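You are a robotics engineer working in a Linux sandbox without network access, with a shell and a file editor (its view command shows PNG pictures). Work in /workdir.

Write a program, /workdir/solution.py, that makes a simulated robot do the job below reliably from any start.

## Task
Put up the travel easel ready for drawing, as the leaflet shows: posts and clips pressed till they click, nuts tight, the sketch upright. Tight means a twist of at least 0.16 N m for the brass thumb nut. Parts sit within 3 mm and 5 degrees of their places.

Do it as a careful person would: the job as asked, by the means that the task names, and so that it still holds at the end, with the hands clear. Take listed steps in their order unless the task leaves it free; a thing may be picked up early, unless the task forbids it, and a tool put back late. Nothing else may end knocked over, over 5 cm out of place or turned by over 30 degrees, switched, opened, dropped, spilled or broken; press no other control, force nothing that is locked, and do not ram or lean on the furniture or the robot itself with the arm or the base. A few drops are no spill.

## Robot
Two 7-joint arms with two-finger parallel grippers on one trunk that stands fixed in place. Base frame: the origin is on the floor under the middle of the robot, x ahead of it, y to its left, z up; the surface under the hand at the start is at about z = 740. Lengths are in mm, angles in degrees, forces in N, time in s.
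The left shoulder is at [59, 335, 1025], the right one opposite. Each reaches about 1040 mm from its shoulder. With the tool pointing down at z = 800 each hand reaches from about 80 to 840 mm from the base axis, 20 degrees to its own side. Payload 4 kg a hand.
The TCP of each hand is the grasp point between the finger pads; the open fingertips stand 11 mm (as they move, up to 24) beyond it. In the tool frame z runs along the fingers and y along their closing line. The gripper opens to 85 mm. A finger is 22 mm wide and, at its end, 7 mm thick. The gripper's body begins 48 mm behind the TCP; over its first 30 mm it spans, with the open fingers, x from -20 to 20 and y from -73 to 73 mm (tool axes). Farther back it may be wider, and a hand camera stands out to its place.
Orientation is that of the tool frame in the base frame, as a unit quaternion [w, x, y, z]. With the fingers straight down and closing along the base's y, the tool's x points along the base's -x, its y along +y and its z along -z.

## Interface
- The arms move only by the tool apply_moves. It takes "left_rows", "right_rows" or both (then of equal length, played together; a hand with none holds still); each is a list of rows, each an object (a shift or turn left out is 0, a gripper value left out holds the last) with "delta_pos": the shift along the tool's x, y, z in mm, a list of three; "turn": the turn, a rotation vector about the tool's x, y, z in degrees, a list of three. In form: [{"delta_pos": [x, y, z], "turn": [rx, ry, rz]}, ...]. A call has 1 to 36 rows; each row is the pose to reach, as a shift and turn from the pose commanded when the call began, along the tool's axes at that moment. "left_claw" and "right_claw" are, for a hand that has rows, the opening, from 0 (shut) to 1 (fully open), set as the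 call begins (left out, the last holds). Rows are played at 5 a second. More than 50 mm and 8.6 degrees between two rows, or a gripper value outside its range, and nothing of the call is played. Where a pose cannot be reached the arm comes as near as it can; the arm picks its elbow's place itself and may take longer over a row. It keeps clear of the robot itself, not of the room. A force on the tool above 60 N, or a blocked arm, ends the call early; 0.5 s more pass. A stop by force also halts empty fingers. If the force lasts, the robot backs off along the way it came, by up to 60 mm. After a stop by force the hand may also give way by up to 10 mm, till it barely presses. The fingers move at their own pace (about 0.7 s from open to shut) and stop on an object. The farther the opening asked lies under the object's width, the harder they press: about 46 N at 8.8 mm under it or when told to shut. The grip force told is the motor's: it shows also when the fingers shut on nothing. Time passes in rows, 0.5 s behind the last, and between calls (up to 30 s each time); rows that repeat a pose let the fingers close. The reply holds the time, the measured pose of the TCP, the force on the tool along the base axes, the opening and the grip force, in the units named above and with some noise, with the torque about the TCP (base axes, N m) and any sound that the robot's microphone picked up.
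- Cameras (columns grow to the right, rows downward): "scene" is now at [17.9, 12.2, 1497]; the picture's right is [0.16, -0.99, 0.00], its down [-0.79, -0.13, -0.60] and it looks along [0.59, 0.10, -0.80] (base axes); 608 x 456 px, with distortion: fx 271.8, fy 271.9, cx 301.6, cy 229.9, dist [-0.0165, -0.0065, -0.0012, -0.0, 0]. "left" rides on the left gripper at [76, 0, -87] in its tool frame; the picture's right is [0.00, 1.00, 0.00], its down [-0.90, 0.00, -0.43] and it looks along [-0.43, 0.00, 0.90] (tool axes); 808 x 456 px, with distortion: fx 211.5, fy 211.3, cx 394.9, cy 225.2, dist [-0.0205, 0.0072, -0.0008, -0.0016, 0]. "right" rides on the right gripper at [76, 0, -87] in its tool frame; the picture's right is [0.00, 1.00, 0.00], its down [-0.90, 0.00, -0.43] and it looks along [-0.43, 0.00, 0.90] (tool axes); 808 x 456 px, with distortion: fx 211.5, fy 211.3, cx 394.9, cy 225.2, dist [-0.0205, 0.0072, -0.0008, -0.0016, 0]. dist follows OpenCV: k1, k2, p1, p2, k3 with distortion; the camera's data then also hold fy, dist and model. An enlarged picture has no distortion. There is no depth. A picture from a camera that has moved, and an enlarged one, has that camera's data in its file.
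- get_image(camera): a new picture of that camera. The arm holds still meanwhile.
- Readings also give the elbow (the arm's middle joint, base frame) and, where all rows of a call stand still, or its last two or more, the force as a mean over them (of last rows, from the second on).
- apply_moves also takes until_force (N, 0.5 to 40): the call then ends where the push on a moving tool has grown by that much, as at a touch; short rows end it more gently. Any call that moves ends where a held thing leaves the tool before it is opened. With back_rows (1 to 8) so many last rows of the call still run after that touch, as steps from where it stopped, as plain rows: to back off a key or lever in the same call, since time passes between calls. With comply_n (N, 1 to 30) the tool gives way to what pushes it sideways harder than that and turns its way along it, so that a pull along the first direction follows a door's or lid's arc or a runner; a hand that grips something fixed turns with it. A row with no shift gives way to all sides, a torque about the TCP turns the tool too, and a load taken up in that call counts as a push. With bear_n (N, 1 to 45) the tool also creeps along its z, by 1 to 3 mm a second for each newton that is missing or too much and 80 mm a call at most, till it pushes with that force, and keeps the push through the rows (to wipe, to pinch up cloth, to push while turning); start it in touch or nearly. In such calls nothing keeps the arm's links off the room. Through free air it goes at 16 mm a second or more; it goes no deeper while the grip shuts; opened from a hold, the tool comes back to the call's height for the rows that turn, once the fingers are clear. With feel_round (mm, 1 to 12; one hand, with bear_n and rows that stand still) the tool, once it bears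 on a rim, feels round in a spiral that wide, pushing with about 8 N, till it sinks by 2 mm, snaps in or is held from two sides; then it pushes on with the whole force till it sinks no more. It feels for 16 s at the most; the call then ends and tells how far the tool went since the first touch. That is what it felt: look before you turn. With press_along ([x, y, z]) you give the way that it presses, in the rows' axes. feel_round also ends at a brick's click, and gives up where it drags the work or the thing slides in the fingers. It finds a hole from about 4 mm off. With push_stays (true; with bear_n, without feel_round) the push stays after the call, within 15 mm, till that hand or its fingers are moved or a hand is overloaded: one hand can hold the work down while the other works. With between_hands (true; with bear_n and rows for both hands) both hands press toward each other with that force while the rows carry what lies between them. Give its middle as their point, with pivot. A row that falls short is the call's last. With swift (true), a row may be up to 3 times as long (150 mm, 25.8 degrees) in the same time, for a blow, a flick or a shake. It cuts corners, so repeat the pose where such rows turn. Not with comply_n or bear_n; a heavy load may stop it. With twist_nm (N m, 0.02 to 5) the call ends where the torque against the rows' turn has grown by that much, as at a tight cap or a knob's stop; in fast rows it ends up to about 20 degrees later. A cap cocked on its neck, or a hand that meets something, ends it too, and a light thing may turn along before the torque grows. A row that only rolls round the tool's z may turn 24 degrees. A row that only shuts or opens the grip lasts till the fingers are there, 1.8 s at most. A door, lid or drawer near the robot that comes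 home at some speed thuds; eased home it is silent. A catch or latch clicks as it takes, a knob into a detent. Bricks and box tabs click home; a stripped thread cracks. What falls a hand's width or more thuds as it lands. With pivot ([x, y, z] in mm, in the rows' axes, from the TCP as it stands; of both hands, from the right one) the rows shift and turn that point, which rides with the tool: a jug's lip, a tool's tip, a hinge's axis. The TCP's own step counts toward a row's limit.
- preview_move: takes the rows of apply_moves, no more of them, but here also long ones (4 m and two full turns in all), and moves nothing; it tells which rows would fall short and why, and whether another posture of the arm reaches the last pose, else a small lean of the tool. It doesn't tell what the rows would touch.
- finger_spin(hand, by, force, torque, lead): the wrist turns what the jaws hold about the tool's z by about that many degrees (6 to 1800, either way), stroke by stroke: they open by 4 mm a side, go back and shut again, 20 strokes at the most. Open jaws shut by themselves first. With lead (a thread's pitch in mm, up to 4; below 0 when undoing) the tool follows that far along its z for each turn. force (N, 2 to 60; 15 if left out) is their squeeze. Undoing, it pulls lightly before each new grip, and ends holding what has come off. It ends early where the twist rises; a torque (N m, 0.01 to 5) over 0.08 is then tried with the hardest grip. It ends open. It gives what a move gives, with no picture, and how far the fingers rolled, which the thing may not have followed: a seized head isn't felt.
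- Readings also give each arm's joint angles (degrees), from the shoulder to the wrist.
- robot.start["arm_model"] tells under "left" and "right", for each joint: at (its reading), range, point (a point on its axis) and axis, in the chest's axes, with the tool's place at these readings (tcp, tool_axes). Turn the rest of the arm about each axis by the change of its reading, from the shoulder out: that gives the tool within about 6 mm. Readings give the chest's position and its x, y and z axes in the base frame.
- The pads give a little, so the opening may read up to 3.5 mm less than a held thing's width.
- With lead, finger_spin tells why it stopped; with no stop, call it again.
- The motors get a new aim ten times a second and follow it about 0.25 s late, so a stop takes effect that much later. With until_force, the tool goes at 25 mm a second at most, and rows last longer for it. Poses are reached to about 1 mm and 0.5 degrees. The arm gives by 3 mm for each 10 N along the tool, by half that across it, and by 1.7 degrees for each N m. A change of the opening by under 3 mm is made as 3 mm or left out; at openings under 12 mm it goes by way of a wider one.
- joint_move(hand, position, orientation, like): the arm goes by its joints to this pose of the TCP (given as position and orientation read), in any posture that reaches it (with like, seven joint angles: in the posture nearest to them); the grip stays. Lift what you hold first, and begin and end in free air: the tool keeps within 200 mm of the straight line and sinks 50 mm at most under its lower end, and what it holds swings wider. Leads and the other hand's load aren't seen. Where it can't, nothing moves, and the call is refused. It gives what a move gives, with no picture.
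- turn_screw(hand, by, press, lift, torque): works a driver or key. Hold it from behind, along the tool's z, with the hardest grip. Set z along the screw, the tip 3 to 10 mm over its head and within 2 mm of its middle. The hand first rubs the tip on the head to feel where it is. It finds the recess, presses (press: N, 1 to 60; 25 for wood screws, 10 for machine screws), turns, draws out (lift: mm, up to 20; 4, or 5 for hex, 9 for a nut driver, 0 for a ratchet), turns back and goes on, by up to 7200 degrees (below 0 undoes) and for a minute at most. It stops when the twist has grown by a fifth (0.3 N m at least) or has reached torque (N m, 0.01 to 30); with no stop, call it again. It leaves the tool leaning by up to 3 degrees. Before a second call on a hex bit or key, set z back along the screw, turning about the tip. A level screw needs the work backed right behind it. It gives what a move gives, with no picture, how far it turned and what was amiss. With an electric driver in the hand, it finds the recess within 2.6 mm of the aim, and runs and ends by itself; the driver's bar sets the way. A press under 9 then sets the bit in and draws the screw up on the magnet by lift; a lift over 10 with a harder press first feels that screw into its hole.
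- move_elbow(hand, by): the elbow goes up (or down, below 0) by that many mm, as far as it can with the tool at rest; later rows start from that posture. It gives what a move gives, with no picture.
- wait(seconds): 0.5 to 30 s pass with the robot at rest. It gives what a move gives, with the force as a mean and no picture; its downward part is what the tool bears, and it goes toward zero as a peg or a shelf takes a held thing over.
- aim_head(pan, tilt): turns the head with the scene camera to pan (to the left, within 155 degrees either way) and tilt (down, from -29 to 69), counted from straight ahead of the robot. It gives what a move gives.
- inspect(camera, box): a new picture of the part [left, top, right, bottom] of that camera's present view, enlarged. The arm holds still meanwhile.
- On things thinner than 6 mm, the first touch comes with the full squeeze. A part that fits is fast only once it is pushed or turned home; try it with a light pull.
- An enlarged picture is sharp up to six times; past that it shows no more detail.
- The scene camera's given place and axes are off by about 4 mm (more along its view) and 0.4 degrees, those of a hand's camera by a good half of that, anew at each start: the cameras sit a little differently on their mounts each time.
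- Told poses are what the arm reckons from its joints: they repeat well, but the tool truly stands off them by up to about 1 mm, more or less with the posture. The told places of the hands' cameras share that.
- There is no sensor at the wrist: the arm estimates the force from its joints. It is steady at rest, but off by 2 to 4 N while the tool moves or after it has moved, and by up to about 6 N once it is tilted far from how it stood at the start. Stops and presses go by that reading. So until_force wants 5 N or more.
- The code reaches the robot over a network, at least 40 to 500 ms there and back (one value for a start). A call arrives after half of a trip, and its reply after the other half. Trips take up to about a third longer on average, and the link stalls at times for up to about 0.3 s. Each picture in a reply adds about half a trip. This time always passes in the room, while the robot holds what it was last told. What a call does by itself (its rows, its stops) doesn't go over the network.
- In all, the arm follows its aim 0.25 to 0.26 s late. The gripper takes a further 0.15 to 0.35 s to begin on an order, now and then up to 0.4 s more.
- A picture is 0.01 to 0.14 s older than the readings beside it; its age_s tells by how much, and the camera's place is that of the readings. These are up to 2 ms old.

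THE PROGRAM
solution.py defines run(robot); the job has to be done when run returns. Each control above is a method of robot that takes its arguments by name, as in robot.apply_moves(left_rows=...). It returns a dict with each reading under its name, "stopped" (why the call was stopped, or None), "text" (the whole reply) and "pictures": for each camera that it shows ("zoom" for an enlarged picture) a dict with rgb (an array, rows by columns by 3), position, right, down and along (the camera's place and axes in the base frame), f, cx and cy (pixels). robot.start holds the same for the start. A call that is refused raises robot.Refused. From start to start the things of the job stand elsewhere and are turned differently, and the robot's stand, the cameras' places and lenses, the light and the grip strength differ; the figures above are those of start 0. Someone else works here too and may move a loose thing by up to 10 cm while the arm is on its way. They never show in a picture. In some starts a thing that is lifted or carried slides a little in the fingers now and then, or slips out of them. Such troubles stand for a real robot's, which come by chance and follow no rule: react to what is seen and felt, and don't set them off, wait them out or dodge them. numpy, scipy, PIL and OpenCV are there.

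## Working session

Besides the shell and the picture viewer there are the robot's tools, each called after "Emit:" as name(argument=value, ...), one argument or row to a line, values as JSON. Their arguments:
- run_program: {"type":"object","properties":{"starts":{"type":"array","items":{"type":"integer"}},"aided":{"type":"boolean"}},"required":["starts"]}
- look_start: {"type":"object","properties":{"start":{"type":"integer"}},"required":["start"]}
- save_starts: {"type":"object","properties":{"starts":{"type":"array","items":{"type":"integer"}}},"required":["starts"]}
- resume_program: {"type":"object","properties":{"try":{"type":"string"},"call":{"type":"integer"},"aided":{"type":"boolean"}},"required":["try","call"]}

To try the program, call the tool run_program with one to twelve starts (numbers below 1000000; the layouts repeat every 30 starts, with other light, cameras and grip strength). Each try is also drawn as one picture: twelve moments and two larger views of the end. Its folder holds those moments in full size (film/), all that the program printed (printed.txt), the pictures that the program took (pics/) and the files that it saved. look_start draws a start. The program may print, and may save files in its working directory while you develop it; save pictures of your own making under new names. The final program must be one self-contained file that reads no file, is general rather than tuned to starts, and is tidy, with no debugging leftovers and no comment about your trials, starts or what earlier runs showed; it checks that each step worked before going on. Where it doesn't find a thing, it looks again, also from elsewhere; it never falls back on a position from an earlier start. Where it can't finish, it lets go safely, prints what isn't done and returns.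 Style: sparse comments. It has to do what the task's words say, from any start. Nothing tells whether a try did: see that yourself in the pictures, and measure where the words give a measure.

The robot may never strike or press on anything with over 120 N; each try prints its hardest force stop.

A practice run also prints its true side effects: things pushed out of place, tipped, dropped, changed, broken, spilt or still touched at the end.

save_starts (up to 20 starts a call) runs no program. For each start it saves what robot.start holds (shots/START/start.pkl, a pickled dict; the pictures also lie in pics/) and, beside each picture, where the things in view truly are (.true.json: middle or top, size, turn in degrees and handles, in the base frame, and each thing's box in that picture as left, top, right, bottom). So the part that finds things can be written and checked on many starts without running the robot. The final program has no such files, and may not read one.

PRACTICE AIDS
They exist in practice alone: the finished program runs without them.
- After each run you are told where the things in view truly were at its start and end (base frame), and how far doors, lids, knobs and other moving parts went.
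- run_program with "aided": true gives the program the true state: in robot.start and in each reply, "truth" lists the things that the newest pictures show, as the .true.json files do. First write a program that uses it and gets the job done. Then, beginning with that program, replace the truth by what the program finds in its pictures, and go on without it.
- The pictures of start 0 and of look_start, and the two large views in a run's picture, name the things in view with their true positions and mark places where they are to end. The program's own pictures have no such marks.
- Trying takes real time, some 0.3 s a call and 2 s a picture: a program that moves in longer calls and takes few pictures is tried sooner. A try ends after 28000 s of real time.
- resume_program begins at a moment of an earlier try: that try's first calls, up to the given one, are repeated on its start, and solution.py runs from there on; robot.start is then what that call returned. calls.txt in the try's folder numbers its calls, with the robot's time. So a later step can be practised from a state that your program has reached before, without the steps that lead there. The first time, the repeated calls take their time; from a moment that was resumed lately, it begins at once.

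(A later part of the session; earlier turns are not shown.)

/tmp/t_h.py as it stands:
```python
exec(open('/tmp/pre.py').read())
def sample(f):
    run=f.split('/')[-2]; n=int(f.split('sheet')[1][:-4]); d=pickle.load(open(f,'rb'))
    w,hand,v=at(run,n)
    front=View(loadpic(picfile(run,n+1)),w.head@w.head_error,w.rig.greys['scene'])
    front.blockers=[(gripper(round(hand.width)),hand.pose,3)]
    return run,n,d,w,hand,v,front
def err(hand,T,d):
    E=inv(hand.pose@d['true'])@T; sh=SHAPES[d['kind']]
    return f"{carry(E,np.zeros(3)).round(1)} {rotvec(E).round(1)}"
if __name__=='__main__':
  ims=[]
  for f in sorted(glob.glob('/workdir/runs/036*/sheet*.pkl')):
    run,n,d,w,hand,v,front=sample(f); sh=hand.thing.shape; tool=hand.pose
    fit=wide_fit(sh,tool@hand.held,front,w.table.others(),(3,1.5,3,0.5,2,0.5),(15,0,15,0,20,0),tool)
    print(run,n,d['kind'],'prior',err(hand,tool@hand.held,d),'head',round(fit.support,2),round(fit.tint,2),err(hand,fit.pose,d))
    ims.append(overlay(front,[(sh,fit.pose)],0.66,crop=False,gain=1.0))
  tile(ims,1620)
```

View /tmp/a.png

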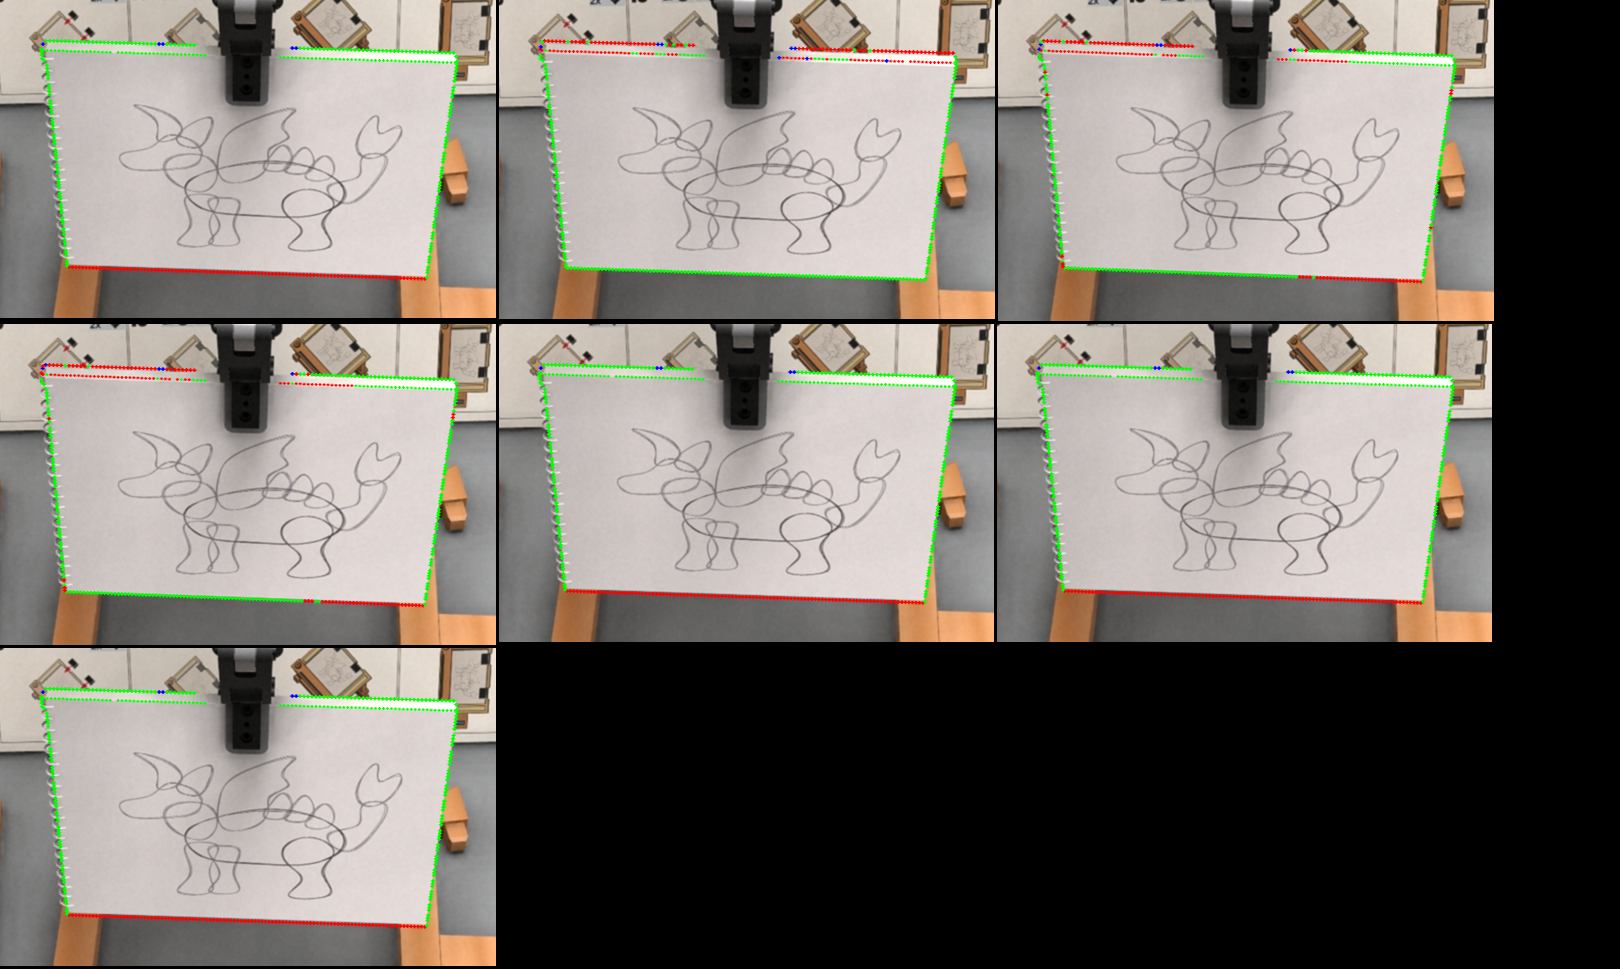

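```bash
cd /workdir/dev; ls -la; wc -l [a-j]_*.py; cat /tmp/t_h2.py
```

```text
total 368
drwxr-xr-x 2 agent agent  4096 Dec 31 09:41 .
drwxr-xr-x 7 agent agent  4096 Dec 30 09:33 ..
-rw-r--r-- 1 agent agent  9239 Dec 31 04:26 a_geom.py
-rw-r--r-- 1 agent agent  1303 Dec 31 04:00 alike.py
-rw-r--r-- 1 agent agent 13020 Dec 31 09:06 b_models.py
-rw-r--r-- 1 agent agent   843 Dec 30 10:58 build.py
-rw-r--r-- 1 agent agent 13986 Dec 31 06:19 c_vision.py
-rw-r--r-- 1 agent agent   618 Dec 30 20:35 checks.py
-rw-r--r-- 1 agent agent  1139 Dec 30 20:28 clips.py
-rw-r--r-- 1 agent agent  4734 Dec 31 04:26 d_search.py
-rw-r--r-- 1 agent agent  5016 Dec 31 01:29 dry.py
-rw-r--r-- 1 agent agent   206 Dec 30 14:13 dry30.py
-rw-r--r-- 1 agent agent  9690 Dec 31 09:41 e_robot.py
-rw-r--r-- 1 agent agent   234 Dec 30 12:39 ed.py
-rw-r--r-- 1 agent agent 13872 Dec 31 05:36 f_table.py
-rw-r--r-- 1 agent agent  8187 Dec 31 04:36 g_plan.py
-rw-r--r-- 1 agent agent 18761 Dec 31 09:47 h_job.py
-rw-r--r-- 1 agent agent 13053 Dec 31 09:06 i_steps.py
-rw-r--r-- 1 agent agent  1480 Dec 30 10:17 k1.py
-rw-r--r-- 1 agent agent  3613 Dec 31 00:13 lab.py
-rw-r--r-- 1 agent agent  1780 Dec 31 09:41 lab2.py
-rwxr-xr-x 1 agent agent   327 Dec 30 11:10 lg.sh
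-rwxr-xr-x 1 agent agent   709 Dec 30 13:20 lg2.sh
-rw-r--r-- 1 agent agent  1453 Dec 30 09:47 m1.py
-rw-r--r-- 1 agent agent  3242 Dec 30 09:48 m2.py
-rw-r--r-- 1 agent agent   965 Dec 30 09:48 m3.py
-rw-r--r-- 1 agent agent   947 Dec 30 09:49 m4.py
-rw-r--r-- 1 agent agent  4756 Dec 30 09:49 m5.py
-rw-r--r-- 1 agent agent  1367 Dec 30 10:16 m6.py
-rw-r--r-- 1 agent agent  1067 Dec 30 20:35 margin.py
-rw-r--r-- 1 agent agent  2430 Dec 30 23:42 mc.py
-rw-r--r-- 1 agent agent  1468 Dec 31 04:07 mem.py
-rw-r--r-- 1 agent agent  3195 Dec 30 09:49 metro.py
-rw-r--r-- 1 agent agent   686 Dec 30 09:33 mont.py
-rw-r--r-- 1 agent agent  1476 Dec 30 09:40 ortho.py
-rw-r--r-- 1 agent agent   386 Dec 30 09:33 p1.py
-rw-r--r-- 1 agent agent  1790 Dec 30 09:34 p2.py
-rw-r--r-- 1 agent agent  1736 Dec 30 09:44 p3.py
-rw-r--r-- 1 agent agent  2546 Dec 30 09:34 plib.py
-rw-r--r-- 1 agent agent  2788 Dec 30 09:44 probe_lib.py
-rw-r--r-- 1 agent agent   832 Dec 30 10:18 s1.py
-rw-r--r-- 1 agent agent  1631 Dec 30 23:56 sabotage.py
-rw-r--r-- 1 agent agent   985 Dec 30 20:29 slips.py
-rw-r--r-- 1 agent agent   815 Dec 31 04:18 st1.py
-rw-r--r-- 1 agent agent  1191 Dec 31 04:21 st2.py
-rw-r--r-- 1 agent agent   584 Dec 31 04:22 st3.py
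-rw-r--r-- 1 agent agent  1533 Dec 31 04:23 st4.py
-rw-r--r-- 1 agent agent   616 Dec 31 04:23 st5.py
-rw-r--r-- 1 agent agent   631 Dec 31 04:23 st6.py
-rw-r--r-- 1 agent agent   694 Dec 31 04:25 st7.py
-rw-r--r-- 1 agent agent   324 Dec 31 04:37 st8.py
-rw-r--r-- 1 agent agent  1098 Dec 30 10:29 t1.py
-rw-r--r-- 1 agent agent   996 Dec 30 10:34 t2.py
-rw-r--r-- 1 agent agent   816 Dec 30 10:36 t3.py
-rw-r--r-- 1 agent agent   848 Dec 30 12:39 t4.py
-rw-r--r-- 1 agent agent  1328 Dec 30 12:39 t5.py
-rw-r--r-- 1 agent agent  1019 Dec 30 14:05 t6.py
-rw-r--r-- 1 agent agent   869 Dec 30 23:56 t7.py
-rw-r--r-- 1 agent agent  2150 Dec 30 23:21 t8.py
-rw-r--r-- 1 agent agent  1502 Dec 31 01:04 t9.py
-rw-r--r-- 1 agent agent  4500 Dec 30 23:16 tools.py
-rw-r--r-- 1 agent agent  2239 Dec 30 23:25 truth.py
-rw-r--r-- 1 agent agent   528 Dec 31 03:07 ver.py
-rw-r--r-- 1 agent agent  8522 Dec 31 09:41 z_trace.py
   240 a_geom.py
   250 b_models.py
   259 c_vision.py
    78 d_search.py
   199 e_robot.py
   271 f_table.py
   161 g_plan.py
   354 h_job.py
   273 i_steps.py
  2085 total
__name__='x'
exec(open('/tmp/t_h.py').read())
import time
rng=np.random.default_rng(1)
for f in sorted(glob.glob('/workdir/runs/036*/sheet*.pkl')):
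    run,n,d,w,hand,v,front=sample(f)
    if apart(d['off'],np.eye(4))[1]>0: continue
    w.rig.look=lambda *a: front
    out=[]
    for k in range(7):
        off=pose((rng.uniform(-10,10),0,rng.uniform(-12,12)),(0,rng.uniform(-22,22),0)) if k else np.eye(4)
        hand.held=off@d['true']; t=time.time(); ok=w.measure_load(hand,v)
        E=inv(d['true'])@hand.held
        out.append(f"{rotvec(off)[1]:.0f}:{'' if ok else '!'}{E[:3,3].round(1)}{apart(E,np.eye(4))[1]:.1f}" if k==0 or apart(E,np.eye(4))[0]>1.5 else f"{rotvec(off)[1]:.0f}:ok")
    print(run,d['kind'],*out,round(time.time()-t,1),flush=True)
```

```bash
cd /workdir/dev; cat h_job.py
```

```text
# ---------------------------------------------------------------- handling

class Worker:
    """Finds parts, takes them and sets them down."""

    def __init__(self, robot):
        self.rig = Rig(robot)
        self.hands = [Hand(self.rig, name) for name in ('left', 'right')]
        self.table = Table()
        self.easel = self.table.easel
        self.head, self.head_error, self.sightings = None, np.eye(4), []
        self.part, self.failed, self.tried = None, [], None

    def glide(self, hand, goal, width=None):
        """Goes to a pose over everything on the table; false if the arm would not follow."""
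        around = Surroundings(self.table, hand.thing)
        floor = 180 if self.easel.pose is None else 0
        for path in itertools.islice(ways(hand, goal, around, max(width or 0, hand.width), floor), 0, 5, 2):
            if hand.reaches(path):
                hand.follow(path, width)
                return True
        return False

    def send_home(self, hand):
        home, width = (moved(hand.home, Z * 110), None) if hand.thing else (hand.home, 85)
        if hand.flipped or not self.glide(hand, home, width):
            hand.line(hand.within_reach(moved(hand.pose, Z * max(home[2, 3] - hand.pose[2, 3], 1))), width)
            if not (hand.untangle(home) or self.glide(hand, home)):
                raise Trouble(f'the {hand.name} hand has no way back')
        if hand.drifted(25):
            hand.untangle(home)

    def travel(self, hand, goal, width=None):
        if not self.glide(hand, goal, width):
            self.send_home(hand)
            if not self.glide(hand, goal, width):
                raise Trouble(f'the {hand.name} hand has no way there')

    def park(self, but=None):
        for hand in self.hands:
            if apart(hand.pose, hand.home)[0] > 15 and (hand is not but or hand.drifted(50)):
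                self.send_home(hand)

    def overview(self):
        self.park()
        self.rig.call('aim_head', pan=4, tilt=53)
        picture = stitch([self.rig.enlarge('scene', (u, v), 3) for v in (150, 295) for u in (108, 304, 500)])
        self.head = camera_pose(picture)
        return View(picture, self.head @ self.head_error, self.rig.greys['scene'])

    def choices(self, tools, width, spare):
        """The tool poses that leave room round the hand, as (cost, hand, pose), the easiest first."""
        around = Surroundings(self.table, self.part)
        options = [(cost, hand, T) for hand in self.hands for cost, T in zip(pose_cost(hand, tools, Z), tools)]
        for cost, hand, T in sorted(options, key=lambda option: option[0]):
            if np.isfinite(cost) and around.room(gripper(width), T) > spare:
                yield cost, hand, T

    def reach_for(self, tools, width, spare, hover=HOVER):
        """Takes the hand that suits best to just before one of the tool poses."""
        for _, hand, T in self.choices(np.array(tools), width, spare):
            self.park(but=hand)
            self.travel(hand, T @ shift(z=-hover), 85)
            return hand, T
        raise Trouble('neither hand reaches there')

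    def hover(self, spot, distance=330):
        """Takes the hand that can best look down on a spot there."""
        tools = []
        for yaw, lean in itertools.product(yaws(12), (15, 30, 45)):
            T = yaw @ turn(Y, lean) @ DOWN
            eye = T @ MOUNT
            tools.append(moved(T, spot - eye[:3, 3] - distance * (eye[:3, 2] + 0.15 * eye[:3, 1])))
        return self.reach_for(tools, 85, 25, 0)[0]

    def correct_head(self, view, rough):
        """Finds how the head's camera sits from its sightings, and shifts what only it has seen."""
        rays, points = map(np.array, zip(*self.sightings))

        def misses(error):
            seen = carry(inv(self.head @ pose(error[:3], error[3:])), points)
            return np.r_[np.cross(seen, rays).ravel() / 1.2, error / (4, 4, 6, 0.4, 0.4, 0.4)]

        error = least_squares(misses, np.zeros(6), loss='soft_l1').x
        self.head_error = pose(error[:3], error[3:])
        view.place = self.head @ self.head_error
        for thing in self.table.known():
            if thing in rough:
                ray, offset = view.place[:3, :3] @ rough[thing], view.place[:3, 3] - thing.middle
                thing.pose = moved(thing.pose, offset - ray * offset[2] / ray[2])

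    def confirm(self, view, finds):
        """Looks from above at what the head has found."""
        rough = {thing: unit(carry(inv(view.place), thing.middle)) for thing in finds}
        while things := [thing for thing in self.table.known() if thing in rough and thing.kind not in FITTINGS]:
            near = np.array([thing.middle for thing in things if np.linalg.norm(thing.middle - things[0].middle) < 240])
            spot = (near.min(0) + near.max(0) + 2 * things[0].middle) / 4
            try:
                hand = self.hover(spot)
            except Trouble:
                del rough[things[0]]
                continue
            close = hand.look(spot + square(150, 0))
            for thing in things:
                if thing.pose is not None and (thing is things[0] or self.table.shows(close, thing)):
                    ray = rough.pop(thing)
                    if not self.table.measure(thing, hand.look(thing.corners(40)) if thing.upset else close):
                        self.table.find(thing.carrier or thing, close, np.add.outer(spot[:2], (-170, 170)))
                    elif not thing.upset:
                        self.sightings.append((ray, thing.middle))
                        self.correct_head(view, rough)

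    def survey(self):
        """Looks from the head for what has moved or is missing."""
        view = self.overview()
        self.table.review(view)
        for _ in range(4):
            known = self.table.known()
            self.table.find_lost(view)
            if not self.table.known(*known):
                break
            self.confirm(view, self.table.known(*known))

    def find_lost(self, kind=None):
        """Finds what is missing, if need be by searching from above."""
        self.survey()
        spots = [carry(thing.last, thing.shape.middle)[:2] for thing in self.table.lacks() if thing.last is not None]
        for spot in spots + list(itertools.product((660, 360), (-420, -140, 140, 420))):
            if self.table.lacks():
                with contextlib.suppress(Trouble):
                    view = self.hover(np.r_[spot, TABLE]).look(np.r_[spot, TABLE] + square(150, 0))
                    self.table.find_lost(view, np.add.outer(spot, (-170, 170)))
        for thing in self.table.lacks(kind or 'base'):
            raise Trouble(f'the {thing.kind} is not to be seen')

    def take_stock(self):
        for hand in self.hands:
            if not (hand.calibrate() or hand.calibrate()):
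                hand.mount = MOUNT
        self.find_lost()

    def stops(self, thing, seat, spacing):
        """Where a thing may be set down: its seat, a free socket, or the table."""
        E = self.easel.pose
        stops = [(E @ seat.release @ same, E[:3, :3] @ seat.out * (seat.depth + GAP), 0, seat.turned(same))
                 for same in SAME.get(seat.kind, [np.eye(4)])]
        if 'post' in seat.kind:
            for socket in self.free_sockets(thing):
                for yaw in yaws(4):
                    loose = Seat(None, seat.kind, socket.place @ yaw @ shift(z=3), socket.depth - 3)
                    stops.append((E @ loose.place, Z * (loose.depth + GAP), 2.5, loose))
        rests = [rest for rest in thing.shape.rests
                 if steady(thing.kind, rest) or thing.upset and angle(rest[2, :3], thing.pose[2, :3]) < 3]
        spots = self.table.free_spots(thing.shape.radius, spacing, 50000 // spacing ** 2)
        for spot, yaw, rest in itertools.product(spots, yaws(12), rests):
            stops.append((shift(*spot) @ yaw @ rest, Z * GAP, 3.5, None))
        return stops

    def tipping_stops(self, thing, seat, spacing):
        """Where a bar that lies on its side may be let go aslant, so that it falls the right way up."""
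        spots = self.table.free_spots(thing.shape.radius, spacing, 50000 // spacing ** 2)
        poses = [shift(*spot) @ yaw @ turn(X, roll) for spot, yaw, roll in itertools.product(spots, yaws(12), (-42, 42))]
        return [(moved(T, -Z * headroom(thing.shape, T)), Z * GAP, 0, None) for T in poses]

    def free_sockets(self, thing):
        taken = [place for _, place in self.table.members[1:]]
        taken += [inv(self.easel.pose) @ other.pose for other in self.table.known(thing, self.easel)]
        return [seat for seat in POSTS if all(apart(seat.place, place)[0] > 20 for place in taken)]

    def plan(self, things, seat):
        """The best plan for any of the things; the table is searched more closely for room if need be."""
        on_side = seat.kind in ('rail', 'ledge') and abs(things[0].pose[2, 2]) < 0.7
        for stops, spacing in itertools.product((self.stops, self.tipping_stops)[:1 + on_side], (70, 35)):
            plan = min((Plan(self.hands, self.table, thing, stops(thing, seat, spacing), self.failed)
                        for thing in things), key=lambda plan: plan.cost)
            if plan.legs:
                break
        return plan

    def bring(self, seat, chosen=None):
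        """Takes a part in a grip that suits its seat; gives the hand and the seat, turned to suit the grip."""
        for _ in range(10):
            plan = self.plan([chosen] if chosen else [thing for thing in self.table.known() if thing.kind == seat.kind], seat)
            chosen = plan.thing
            if not plan.legs:
                if chosen.upset or lies(chosen.shape, chosen.pose):
                    self.drag(chosen)
                self.table.forget(chosen)
                raise Trouble(f'the {seat.kind} could not be gripped where it lay')
            start, stop, hand, grip = plan.legs[0]
            hand = self.hands[hand]
            self.tried = hand, plan.grips.poses[grip]
            if not self.take(hand, chosen, plan.stops[start][0], plan.grips.poses[grip], plan.grips.widths[grip]):
                continue
            T, _, toll, target = plan.stops[stop]
            if target and toll == 0:
                return hand, target
            if target:
                self.insert(hand, target)
            else:
                self.lay_down(hand, T)
            self.let_go(hand, lying=target is None)
        raise Trouble(f'the {seat.kind} does not keep still')

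    def drag(self, thing):
        """Presses on a part with the shut fingers and draws it into the open, or over from its side."""
        around, cloud, options = Surroundings(self.table, thing), thing.cloud(), []
        top = cloud[np.argmax(cloud[:, 2] - 0.3 * np.linalg.norm((cloud - thing.middle)[:, :2], axis=1))]
        for way in (yaw[:3, 0] * length for yaw in yaws(16) for length in (30, 70)):
            gaps = [gap(thing.shape, moved(thing.pose, way * t), around.all) for t in np.linspace(0, 1, 9)]
            astray, before = (np.linalg.norm(spot[:2] - (480, 0)) for spot in (top + way, top))
            if min(gaps) > min(gaps[0], 3) - 1 and astray < max(before, 200):
                options.append((0.15 * astray + 20 * unit(way) @ thing.pose[:3, 2] - gaps[-1], way))
        tools = np.array([shift(*top + 5 * Z) @ yaw @ turn(Y, lean) @ DOWN @ shift(z=-fingertip(0))
                          for yaw in yaws(12) for lean in (0, -15, 15, -30, 30)])
        options.sort(key=lambda option: option[0])
        for (_, way), (_, hand, T) in itertools.product(options, self.choices(tools, 0, 1)):
            path = np.array([moved(T, way * t - 5 * Z) for t in (0, 0.5, 1)])
            if np.isfinite(pose_cost(hand, path, Z)).all() and min(around.room(gripper(0), at) for at in path) > 2:
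                self.park(but=hand)
                self.travel(hand, T @ shift(z=-HOVER), 0)
                hand.line(T @ shift(z=-8))
                hand.feel(moved(T, -8 * Z), 6)
                hand.press(-Z, 7)
                hand.move(blend(hand.pose, moved(hand.pose, way), 4), until_force=16)
                thing.pose = moved(thing.pose, way)
                return hand.withdraw()

    def take(self, hand, thing, planned, grip, width):
        """Looks at a thing once more and lifts it; false if it lies otherwise than was planned for."""
        self.park(but=hand)
        around, above = Surroundings(self.table, thing), planned @ grip @ shift(z=-HOVER)
        self.travel(hand, above, around.opening(above, width))
        if not self.table.measure(thing, hand.look(thing.corners(16))):
            raise Trouble(f'the {thing.kind} is not where it was')
        found = likest(thing.kind, thing.pose, planned)
        T = found @ grip
        if max(apart(found, planned)) > 12 or np.isinf(around.grip_cost(T, width) + hand.strain(T)):
            return False
        hand.line(T @ shift(z=-32), width + SPARE, step=12)
        deeper = 1.5 * (1 + thing.upset) if thing.kind == 'pencil' else 0
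        if hand.feel(T @ shift(z=deeper), 9) < 2.5 + deeper:
            hand.jaws(width - 4 if thing.kind in GENTLE else 0)
        if abs(hand.width - width + 1) > 3.5:
            hand.jaws(max(hand.width, width) + SPARE)
            hand.withdraw()
            self.table.forget(thing)
            raise Trouble(f'the {thing.kind} did not come between the fingers')
        hand.thing, hand.held = thing, inv(hand.pose) @ found
        hand.held[1, 3] -= carry(hand.held, grip[:3, 3])[1]
        thing.last, thing.pose, thing.carrier = found, None, None
        hand.line(hand.within_reach(moved(hand.pose, Z * 35)), step=9)
        return True

    def measure_face(self, hand):
        """The hand's camera sees a sheet in the hand edge on, so the head finds how it has slid."""
        shape, T = hand.thing.shape, hand.pose @ hand.held
        view = self.rig.look('scene', self.head @ self.head_error, carry(T, 1.4 * shape.corners - 0.4 * shape.middle))
        view.blockers = [(gripper(round(hand.width)), hand.pose, 3)]
        for spans in ((12, 0, 12, 0, 10, 0), (18, 0, 18, 0, 24, 0)):
            fit = wide_fit(shape, T, view, self.table.others(), (3, 0.3, 3, 0.1, 2, 0.1), spans, hand.pose, 5)
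            if fit.support > 0.75:
                hand.held = inv(hand.pose) @ fit.pose
                break

    def measure_load(self, hand, view):
        """Finds how the part sits in the hand; false if the view does not show it."""
        thing, tool = hand.thing, hand.pose
        give, spans = (1.2, 0.4, 1.2, 0.4, 0.8, 0.4), (9, 0, 9, 0, 15, 0)
        if thing.kind in SHEETS:
            self.measure_face(hand)
            give, spans = (1, 0.4, 0.4, 0.4, 0.1, 0.4), None
        fit = wide_fit(thing.shape, tool @ hand.held, view, self.table.others(), give, spans, tool)
        if fit.support > 0.5:
            hand.held = inv(tool) @ fit.pose
        return fit.support > PLAIN.get(thing.kind, 0.5)

    def measure_easel(self, view, near, loads=()):
        easel = self.easel
        fit = wide_fit(easel.shape, laid(SHAPES['base'], easel.pose), view, self.table.others(easel) + list(loads),
                       (3, 3, 0.6, 0.2, 0.2, 0.5), (12, 12, 0, 0, 0, 2), shift(*near))
        if fit.support < 0.5:
            self.table.forget(easel)
            raise Trouble('the easel is not where it was')
        easel.pose = fit.pose

    def aim(self, hand, seat):
        """Measures the part in the hand and the easel beside it; gives the tool's pose that seats the part."""
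        thing, home = hand.thing, self.easel.pose @ seat.release
        corners = np.vstack([carry(T, thing.shape.corners) for T in (home, hand.pose @ hand.held)])
        view = hand.look((corners[:, None] + box((-25, 25), (-25, 25), (0,))).reshape(-1, 3))
        if not self.measure_load(hand, view) and not self.failed:
            raise Trouble(f'the {thing.kind} is not in the hand as it was taken')
        self.measure_easel(view, home[:3, 3], [(thing.shape, hand.pose @ hand.held)])
        return self.easel.pose @ seat.release @ inv(hand.held)

    def offer(self, hand, seat):
        """Holds the part just off its seat; gives the tool's pose that seats it, and the way out."""
        tool, out = self.easel.pose @ seat.release @ inv(hand.held), self.easel.pose[:3, :3] @ seat.out
        for _ in range(3):
            above = moved(tool, out * (seat.depth + GAP))
            if max(apart(hand.pose, above)) > 25:
                self.travel(hand, above)
            else:
                hand.line(above)
            tool = self.aim(hand, seat)
            if max(apart(moved(tool, out * (seat.depth + GAP)), hand.pose)) < 4:
                break
        return tool, out

    def insert(self, hand, seat):
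        """Guides the part into its seat. It never feels round on the studs, which would tip the arms."""
        past = 2 if seat.name else 0
        for nudge in (0 * X, Y, -Y, X, -X):
            tool, out = self.offer(hand, seat)
            tool = moved(tool, (self.easel.pose @ seat.place)[:3, :3] @ nudge * 1.2)
            hand.line(moved(tool, out * (seat.depth + 4)))
            left = hand.feel(moved(tool, -out * past), 8, slow=10) - past
            if left > SEATED and seat.kind not in SLIDING:
                left -= hand.press(-out, 9, feel_round=4)
                hand.press(-out, 1.5)
            if left < SLIDING.get(seat.kind, SEATED):
                return
            hand.line(moved(hand.pose, out * (seat.depth + 5 - left)), step=6)
        raise Trouble(f'the {seat.kind} does not go in')

    def lay_down(self, hand, T, height=GAP):
        thing = hand.thing
        self.travel(hand, moved(T, Z * height) @ inv(hand.held))
        self.measure_load(hand, hand.look(carry(hand.pose @ hand.held, thing.shape.corners * 1.6)))
        for aside in (0, 2, -2, 4, -4) if thing.kind in SHEETS else (0,):
            tool = T @ shift(z=aside) @ inv(hand.held)
            hand.line(moved(tool, Z * (height - 6)))
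            if hand.feel(moved(tool, -Z * 1.5), 6) < 10:
                break

    def let_go(self, hand, lying=False):
        thing, T = hand.thing, hand.pose @ hand.held
        hand.jaws(hand.width + SPARE)
        thing.pose, hand.thing = laid(thing.shape, T) if lying else T, None
        thing.upset &= lying
        hand.withdraw()

    def empty_hands(self):
        """Puts back what a hand still holds."""
        for hand in self.hands:
            if hand.thing and hand.width < 3:
                hand.thing = None
            if hand.thing:
                self.lay_down(hand, hand.thing.last, 35)
                self.let_go(hand, lies(hand.thing.shape, hand.thing.last))
                self.part = None
```

```bash
cd /workdir/dev; cat i_steps.py; cat /tmp/t_h.py; cat lab2.py
```

```text
# ---------------------------------------------------------------- the leaflet's steps

SIDES = (('left', -1), ('right', 1))
PENCIL = LEDGE @ shift(0, -13.2, LEDGE_THICK + 3.5)
STANDING, LADDER_WIDTH = 53.0, 60.0
STARTED, IN_PLACE = 14.0, 2.7


def leaning(kind, place, slant):
    """A sheet that stands against the ledge, raised by slant from its place."""
    return place @ shift(y=SHAPES[kind].corners[:, 2].max() * np.sin(np.radians(slant))) @ turn(X, slant)


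def sheet_seat(kind, place):
    length = SHAPES[kind].corners[:, 1].max()
    upright = shift(*carry(place, (0, length, 0))) @ shift(0, -LADDER_WIDTH / 2, 12 - length) @ UPRIGHT
    return Seat(f'the {kind}', kind, place, 16, Z, leaning(kind, place @ shift(y=0.9), STANDING), upright)


STEPS = [
    *POSTS,
    Seat('the rail', 'rail', shift(0, POST_Y, DECK + COLLAR), TALL_RISE + 11 - COLLAR),
    *(Seat(f'the {side} arm', 'arm', RAMP @ shift(x * POST_X), 10) for side, x in SIDES),
    Seat('the ledge', 'ledge', LEDGE, 29, None, STUDS),
    *(Seat(f'the {side} nut', 'nut', STUDS @ shift(x * POST_X, 0, LEDGE_THICK), 5, None,
           STUDS @ shift(x * POST_X, 0, LEDGE_THICK + 6)) for side, x in SIDES),
    sheet_seat('board', FACE),
    sheet_seat('pad', FACE @ shift(z=6)),
    *(Seat(f'the {side} clip', 'clip', FACE @ shift(x * NOTCH_X, NOTCH_Y, 7.7), 24, FACE[:3, 1],
           FACE @ shift(x * NOTCH_X, NOTCH_Y + 9.5, 7.7)) for side, x in SIDES),
    Seat('the eraser', 'eraser', shift(177, -15, DECK - 12), 12),
    Seat('the bottle', 'bottle', shift(177, -66, DECK - 14), 14),
    Seat('the pencil', 'pencil', PENCIL, 0, Z, shift(*PENCIL[:3, 3] + 9 * Z)),
]


def prods(face, depth, leans):
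    """Poses of the shut fingers whose side, depth from their tips, lies on a face; its y leads inward."""
    return np.array([face @ turn(Y, side) @ turn(X, lean) @ shift(y=-11) @ turn(Z, yaw) @ DOWN
                     @ shift(z=depth - fingertip(0))
                     for side, lean, yaw in itertools.product((0, -15, 15, -30, 30), leans, (-90, 90))])


class Builder(Worker):
    """Fits the parts to the easel. A fit_ method lets the part go in its seat, a fasten_ one makes it fast."""

    catches = 0

    @property
    def fast(self):
        return self.part.kind in SHEETS or self.rig.catches > self.catches

    def press_home(self, hand, way, forces):
        """Pushes harder and harder till the part clicks or something gives way."""
        for force in forces:
            if self.fast or hand.press(way, force) > 9 and force > forces[0]:
                break
        hand.press(way, 1.5)

    def tighten(self, hand):
        for _ in range(4):
            if self.rig.call('finger_spin', hand=hand.name, by=1800, lead=1, torque=0.22)['stopped']:
                break

    def fit_plain(self, hand, seat):
        self.insert(hand, seat)
        self.let_go(hand)

    def fit_post(self, hand, seat):
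        self.insert(hand, seat)
        self.press_home(hand, -Z, (17, 24, 30))
        self.let_go(hand)

    def fasten_post(self, seat):
        """Presses on the post's peg with the shut fingers."""
        home = self.easel.pose @ seat.place
        peg = shift(*carry(home, max(self.part.shape.corners, key=lambda corner: corner[2])))
        hand, T = self.reach_for([peg @ yaw @ turn(Y, lean) @ DOWN @ shift(z=-fingertip(0))
                                  for yaw in yaws(12) for lean in (0, -12, 12)], 0, 1)
        hand.line(moved(T, 15 * Z), 0)
        if hand.feel(moved(T, -7 * Z), 7) > 1:
            self.press_home(hand, -Z, (25, 35, 45))
        hand.withdraw()
        hand.jaws(85)
        return hand

    def fit_nut(self, hand, seat):
        """Sets the nut on its stud, and turns it at once if it sits true in the hand."""
        self.insert(hand, seat)
        if angle(hand.held[:3, 2], -Z) < 2 and np.hypot(*hand.held[:2, 3]) < 1:
            self.tighten(hand)
        self.let_go(hand)

    def fasten_nut(self, seat):
        """Grips the nut where it stands on its stud and turns it on."""
        holds, home = GRIPS['nut'], self.easel.pose @ seat.place
        width = round(holds.widths[0] + SPARE)
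        nut = home @ shift(z=np.clip(carry(inv(home), self.part.pose[:3, 3])[2], 0, 7))
        hand, T = self.reach_for(nut @ holds.poses[(holds.leans == 0) & ~holds.makeshift], width, 1.5)
        hand.line(T @ shift(z=-25), width)
        hand.feel(T, 9)
        self.tighten(hand)
        hand.withdraw()
        return hand

    def fit_sheet(self, hand, seat):
        """Stands the sheet against the ledge and lowers it as it leans on the rear finger."""
        self.insert(hand, seat)
        E, length = self.easel.pose, hand.thing.shape.corners[:, 1].max()
        start = inv(E) @ hand.pose
        rear = int(start[1, 1] < 0)
        finger = gripper(round(LADDER_WIDTH)).solids[1 - rear]
        tops = [carry(leaning(seat.kind, seat.place, slant), (0, length, 0)) for slant in np.linspace(STANDING, 0, 19)]
        tops += [tops[-1] + Y * back for back in (2, 4)]
        overlap = tops[0][2] - carry(start, finger)[:, 2].min()
        upright, poses = swing(start[:3, 1] * (1 - 2 * rear), Y), []
        for k, top in enumerate(tops[3:], 1):
            T = shift(*start[:3, 3]) @ pose(rotvec=upright * min(k / 6, 1)) @ shift(*-start[:3, 3]) @ start
            T = moved(T, Z * (top[2] - np.interp(k, (0, 8), (overlap, 13)) - carry(T, finger)[:, 2].min()))
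            T = moved(T, Y * (LADDER_WIDTH * (rear - 0.5) + carry(inv(T), top)[1]) / T[1, 1])
            if seat.kind == 'pad':
                T = moved(T, Z * max(1.5 - carry(inv(seat.place) @ T, finger)[:, 2].min(), 0) / FACE[2, 2])
            poses.append(E @ T)
        hand.jaws(22)
        hand.thing.pose, hand.thing = E @ seat.place, None
        hand.follow(poses, LADDER_WIDTH)
        hand.withdraw()

    def fasten_sheet(self, seat):
        """Nudges the sheet into its place with the shut fingers."""
        home, shape = self.easel.pose @ seat.place, self.part.shape
        off = carry(inv(home), self.part.middle) - shape.middle
        right, top, thick = shape.corners.max(0)
        way, x, y = (X * np.sign(off[0]), right, 0.4 * top) if abs(off[0]) > off[1] else (Y, 0, top)
        edge = home @ shift(x * way[0], y, thick - 2 + max(off[2], 0)) @ turn(Z, heading(way) + 90)
        back = home[:3, :3] @ way * (off @ way + 6)
        hand, T = self.reach_for(prods(moved(edge, back), 5, (0,))[:6], 0, 0.5)
        hand.line(T @ shift(z=-25), 0)
        hand.feel(T, 8)
        hand.feel(moved(hand.pose, -back), 9)
        hand.line(moved(hand.pose, unit(back) * 4))
        hand.withdraw()
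        hand.jaws(85)
        return hand

    fit_board = fit_pad = fit_sheet
    fasten_board = fasten_pad = fasten_sheet

    def fit_clip(self, hand, seat):
        """Slides the clip on far enough for it to hold by itself."""
        for _ in range(3):
            tool, out = self.offer(hand, seat)
            hand.line(moved(tool, out * (seat.depth - 4)))
            if hand.feel(tool, 8, slow=10) > 2:
                hand.feel(tool, 8, slow=10)
            if (hand.pose - self.aim(hand, seat))[:3, 3] @ out < SEATED:
                return self.let_go(hand)
            hand.line(moved(hand.pose, out * seat.depth), step=6)
        raise Trouble('the clip does not go on')

    def fasten_clip(self, seat):
        """One hand pushes on the clip's spine while the other stands against the ledge below it."""
        E, x = self.easel.pose, seat.place[0, 3]
        out = E[:3, :3] @ seat.out
        spine = E @ FACE @ shift(x, NOTCH_Y + 1.6, 5.5) @ turn(Z, 180)
        pushes = list(self.choices(prods(spine @ shift(y=-12), 5, (0, 15, 30)), 0, 1))
        stands = list(self.choices(prods(E @ LEDGE @ shift(x, -23.5, 25), 16, (0, -12, -25)), 0, 0))
        pairs = [(a + b + 3 * ramp(gap(gripper(0), A, carry(B, gripper(0).skin(20)[:, :3])), 40, 15), first, A, second, B)
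                 for (a, first, A), (b, second, B) in itertools.product(pushes, stands) if first is not second]
        if not pairs:
            raise Trouble('the hands cannot both reach the easel')
        _, pusher, push, holder, stand = min(pairs, key=lambda pair: pair[0])
        self.park(but=pusher)
        self.travel(pusher, moved(push, out * 6) @ shift(z=-35), 0)
        self.travel(holder, moved(stand, -out * 6) @ shift(z=-35), 0)
        holder.line(moved(stand, -out * 6), step=10)
        holder.line(moved(stand, out * 2.5))
        pusher.line(moved(push, out * 6), step=10)
        pusher.feel(moved(push, -out * 14), 7)
        self.press_home(pusher, -out, (14, 22, 30, 38, 45))
        for hand, away in ((pusher, out), (holder, -out)):
            hand.line(moved(hand.pose, away * 8))
            hand.withdraw()
        self.park(but=pusher)
        pusher.jaws(85)
        return pusher

    def fit_pencil(self, hand, seat):
        tool, out = self.offer(hand, seat)
        hand.feel(tool, 7)
        self.let_go(hand)

    def check(self, seat, hand=None):
        """Looks at the part in its seat; gives how far it is off, in mm or in steps of 1.6 degrees."""
        thing = self.part
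        thing.pose = self.easel.pose @ seat.place
        hand = hand or self.hover(thing.middle, 180 + thing.shape.radius)
        view = hand.look(thing.corners(max(30, 90 - thing.shape.radius)))
        self.measure_easel(view, thing.middle)
        home, others = self.easel.pose @ seat.place, self.table.others(thing)
        axes, give = home @ shift(*thing.shape.middle), (2, 2, 2, 1.5, 1.5, 1.5)
        fit, least = Fit(thing.shape, home, view, others, give, axes), 0
        if not fit.good or fit.support < 0.85 and thing.kind in (*SHEETS, 'clip', 'pencil'):
            fit = wide_fit(thing.shape, home, view, others, give, (9, 13, 7, 0, 0, 6), axes)
            least = 0 if thing.kind in SHEETS else 0.72
        seen = fit.good and fit.support > PLAIN.get(thing.kind, least)
        if thing.kind == 'clip':
            half_on = self.easel.pose @ seat.release
            rival = Fit(thing.shape, half_on, view, others, (2, 2, 2, 4, 2, 2), half_on @ shift(*thing.shape.middle))
            fit = max(fit, rival, key=lambda fit: fit.score)
            seen = fit.score > 0.55
        if not seen:
            thing.pose = None
            return np.inf
        thing.pose = fit.pose
        off, ray = carry(fit.pose, thing.shape.middle) - axes[:3, 3], unit(axes[:3, 3] - view.place[:3, 3])
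        return max(np.linalg.norm(off - 0.5 * ray * (off @ ray)), apart(home, fit.pose)[1] / 1.6)

    def distance(self, seat):
        return min(apart(hand.pose, self.easel.pose @ seat.place)[0] for hand in self.hands)

    def attempt(self, seat, again):
        """Goes on with a step from where it stands."""
        kind = seat.kind.split()[-1]
        fit, fasten = getattr(self, 'fit_' + kind, self.fit_plain), getattr(self, 'fasten_' + kind, None)
        self.empty_hands()
        if self.easel.pose is None:
            self.find_lost()
        if self.part and self.part.pose is None and self.distance(seat) > 110 + self.part.shape.radius:
            self.part = None
        off = self.check(seat) if self.part else np.inf
        if off > (STARTED if fasten else IN_PLACE):
            self.part = self.part if np.isfinite(off) else None
            if again and not self.part or self.table.lacks(seat.kind):
                self.find_lost(seat.kind)
            hand, chosen = self.bring(seat, self.part)
            self.part, self.catches = hand.thing, self.rig.catches
            fit(hand, chosen)
            off = self.check(seat, hand)
        leeway = 1.8 if seat.kind in SHEETS and not again else IN_PLACE
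        if fasten and off < STARTED and (off > leeway or not self.fast):
            off = self.check(seat, fasten(seat))
        if off > IN_PLACE or fasten and not self.fast:
            raise Trouble('it is not in its place' if off > IN_PLACE else 'it is not fast')
        aside = carry(inv(self.easel.pose @ seat.place), self.part.middle)[0]
        self.table.attach(self.part, seat.place @ shift(aside if seat.kind in (*SHEETS, 'ledge') else 0))

    def put(self, seat):
        """Does one step of the leaflet; false if it could not be done."""
        self.part, self.failed, self.table.blanks = None, [], []
        for again in range(8):
            self.tried = None
            try:
                self.attempt(seat, again)
                return True
            except Exception as trouble:
                print(f'{seat.name}: {trouble}')
                self.failed += [self.tried] if self.tried else []
        return False


def run(robot):
    builder = Builder(robot)
        builder.take_stock()
    done = list(itertools.takewhile(builder.put, STEPS))
    for tidy in (builder.empty_hands, builder.park):
            tidy()
    missing = ', '.join(seat.name for seat in STEPS[len(done):])
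    print(f'Not done: {missing}.' if missing else 'The easel is ready.')
exec(open('/tmp/pre.py').read())
def sample(f):
    run=f.split('/')[-2]; n=int(f.split('sheet')[1][:-4]); d=pickle.load(open(f,'rb'))
    w,hand,v=at(run,n)
    front=View(loadpic(picfile(run,n+1)),w.head@w.head_error,w.rig.greys['scene'])
    front.blockers=[(gripper(round(hand.width)),hand.pose,3)]
    return run,n,d,w,hand,v,front
def err(hand,T,d):
    E=inv(hand.pose@d['true'])@T; sh=SHAPES[d['kind']]
    return f"{carry(E,np.zeros(3)).round(1)} {rotvec(E).round(1)}"
if __name__=='__main__':
  ims=[]
  for f in sorted(glob.glob('/workdir/runs/036*/sheet*.pkl')):
    run,n,d,w,hand,v,front=sample(f); sh=hand.thing.shape; tool=hand.pose
    fit=wide_fit(sh,tool@hand.held,front,w.table.others(),(3,1.5,3,0.5,2,0.5),(15,0,15,0,20,0),tool)
    print(run,n,d['kind'],'prior',err(hand,tool@hand.held,d),'head',round(fit.support,2),round(fit.tint,2),err(hand,fit.pose,d))
    ims.append(overlay(front,[(sh,fit.pose)],0.66,crop=False,gain=1.0))
  tile(ims,1620)

# ---- DEV: held sheets seen from the head
import random
def _lab2(self, seat):
    w = self; rng = random.Random(int(w.easel.pose[0, 3] * 100))
    for seat in STEPS[10:12]:
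        thing = next(t for t in w.table.things if t.kind == seat.kind)
        for n in range(3):
            try:
                plan = w.plan([thing], seat); start, stop, hand, g = plan.legs[0]; hand = w.hands[hand]
                grip = plan.grips.poses[g]
                off = pose((rng.uniform(-6, 6), 0, rng.uniform(-9, 0)), (0, rng.uniform(-14, 14), 0)) if n else np.eye(4)
                if not w.take(hand, thing, plan.stops[start][0], grip @ off, plan.grips.widths[g]): print('no take'); continue
                true = hand.held.copy(); hand.held = off @ true
                tool = w.easel.pose @ seat.release @ inv(hand.held)
                w.travel(hand, moved(tool, Z * (seat.depth + GAP + 10)))
                home = w.easel.pose @ seat.release
                corners = np.vstack([carry(T, thing.shape.corners) for T in (home, hand.pose @ hand.held)])
                view = hand.look((corners[:, None] + box((-25, 25), (-25, 25), (0,))).reshape(-1, 3)); k = _L['n']
                front = w.rig.look('scene', w.head @ w.head_error, carry(hand.pose @ hand.held, thing.shape.middle + 1.25 * (thing.shape.corners - thing.shape.middle)))
                pickle.dump(dict(true=true, off=off, kind=seat.kind), open(f'sheet{k}.pkl', 'wb')); _L['views'] = []
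                hand.held = true
                hand.line(moved(hand.pose, Z * 30))
                keep, w.measure_load = w.measure_load, lambda *a: True
                w.empty_hands(); w.measure_load = keep
            except Trouble as e:
                print(seat.kind, n, e); break
    raise _Done()
Builder.put = _lab2
```

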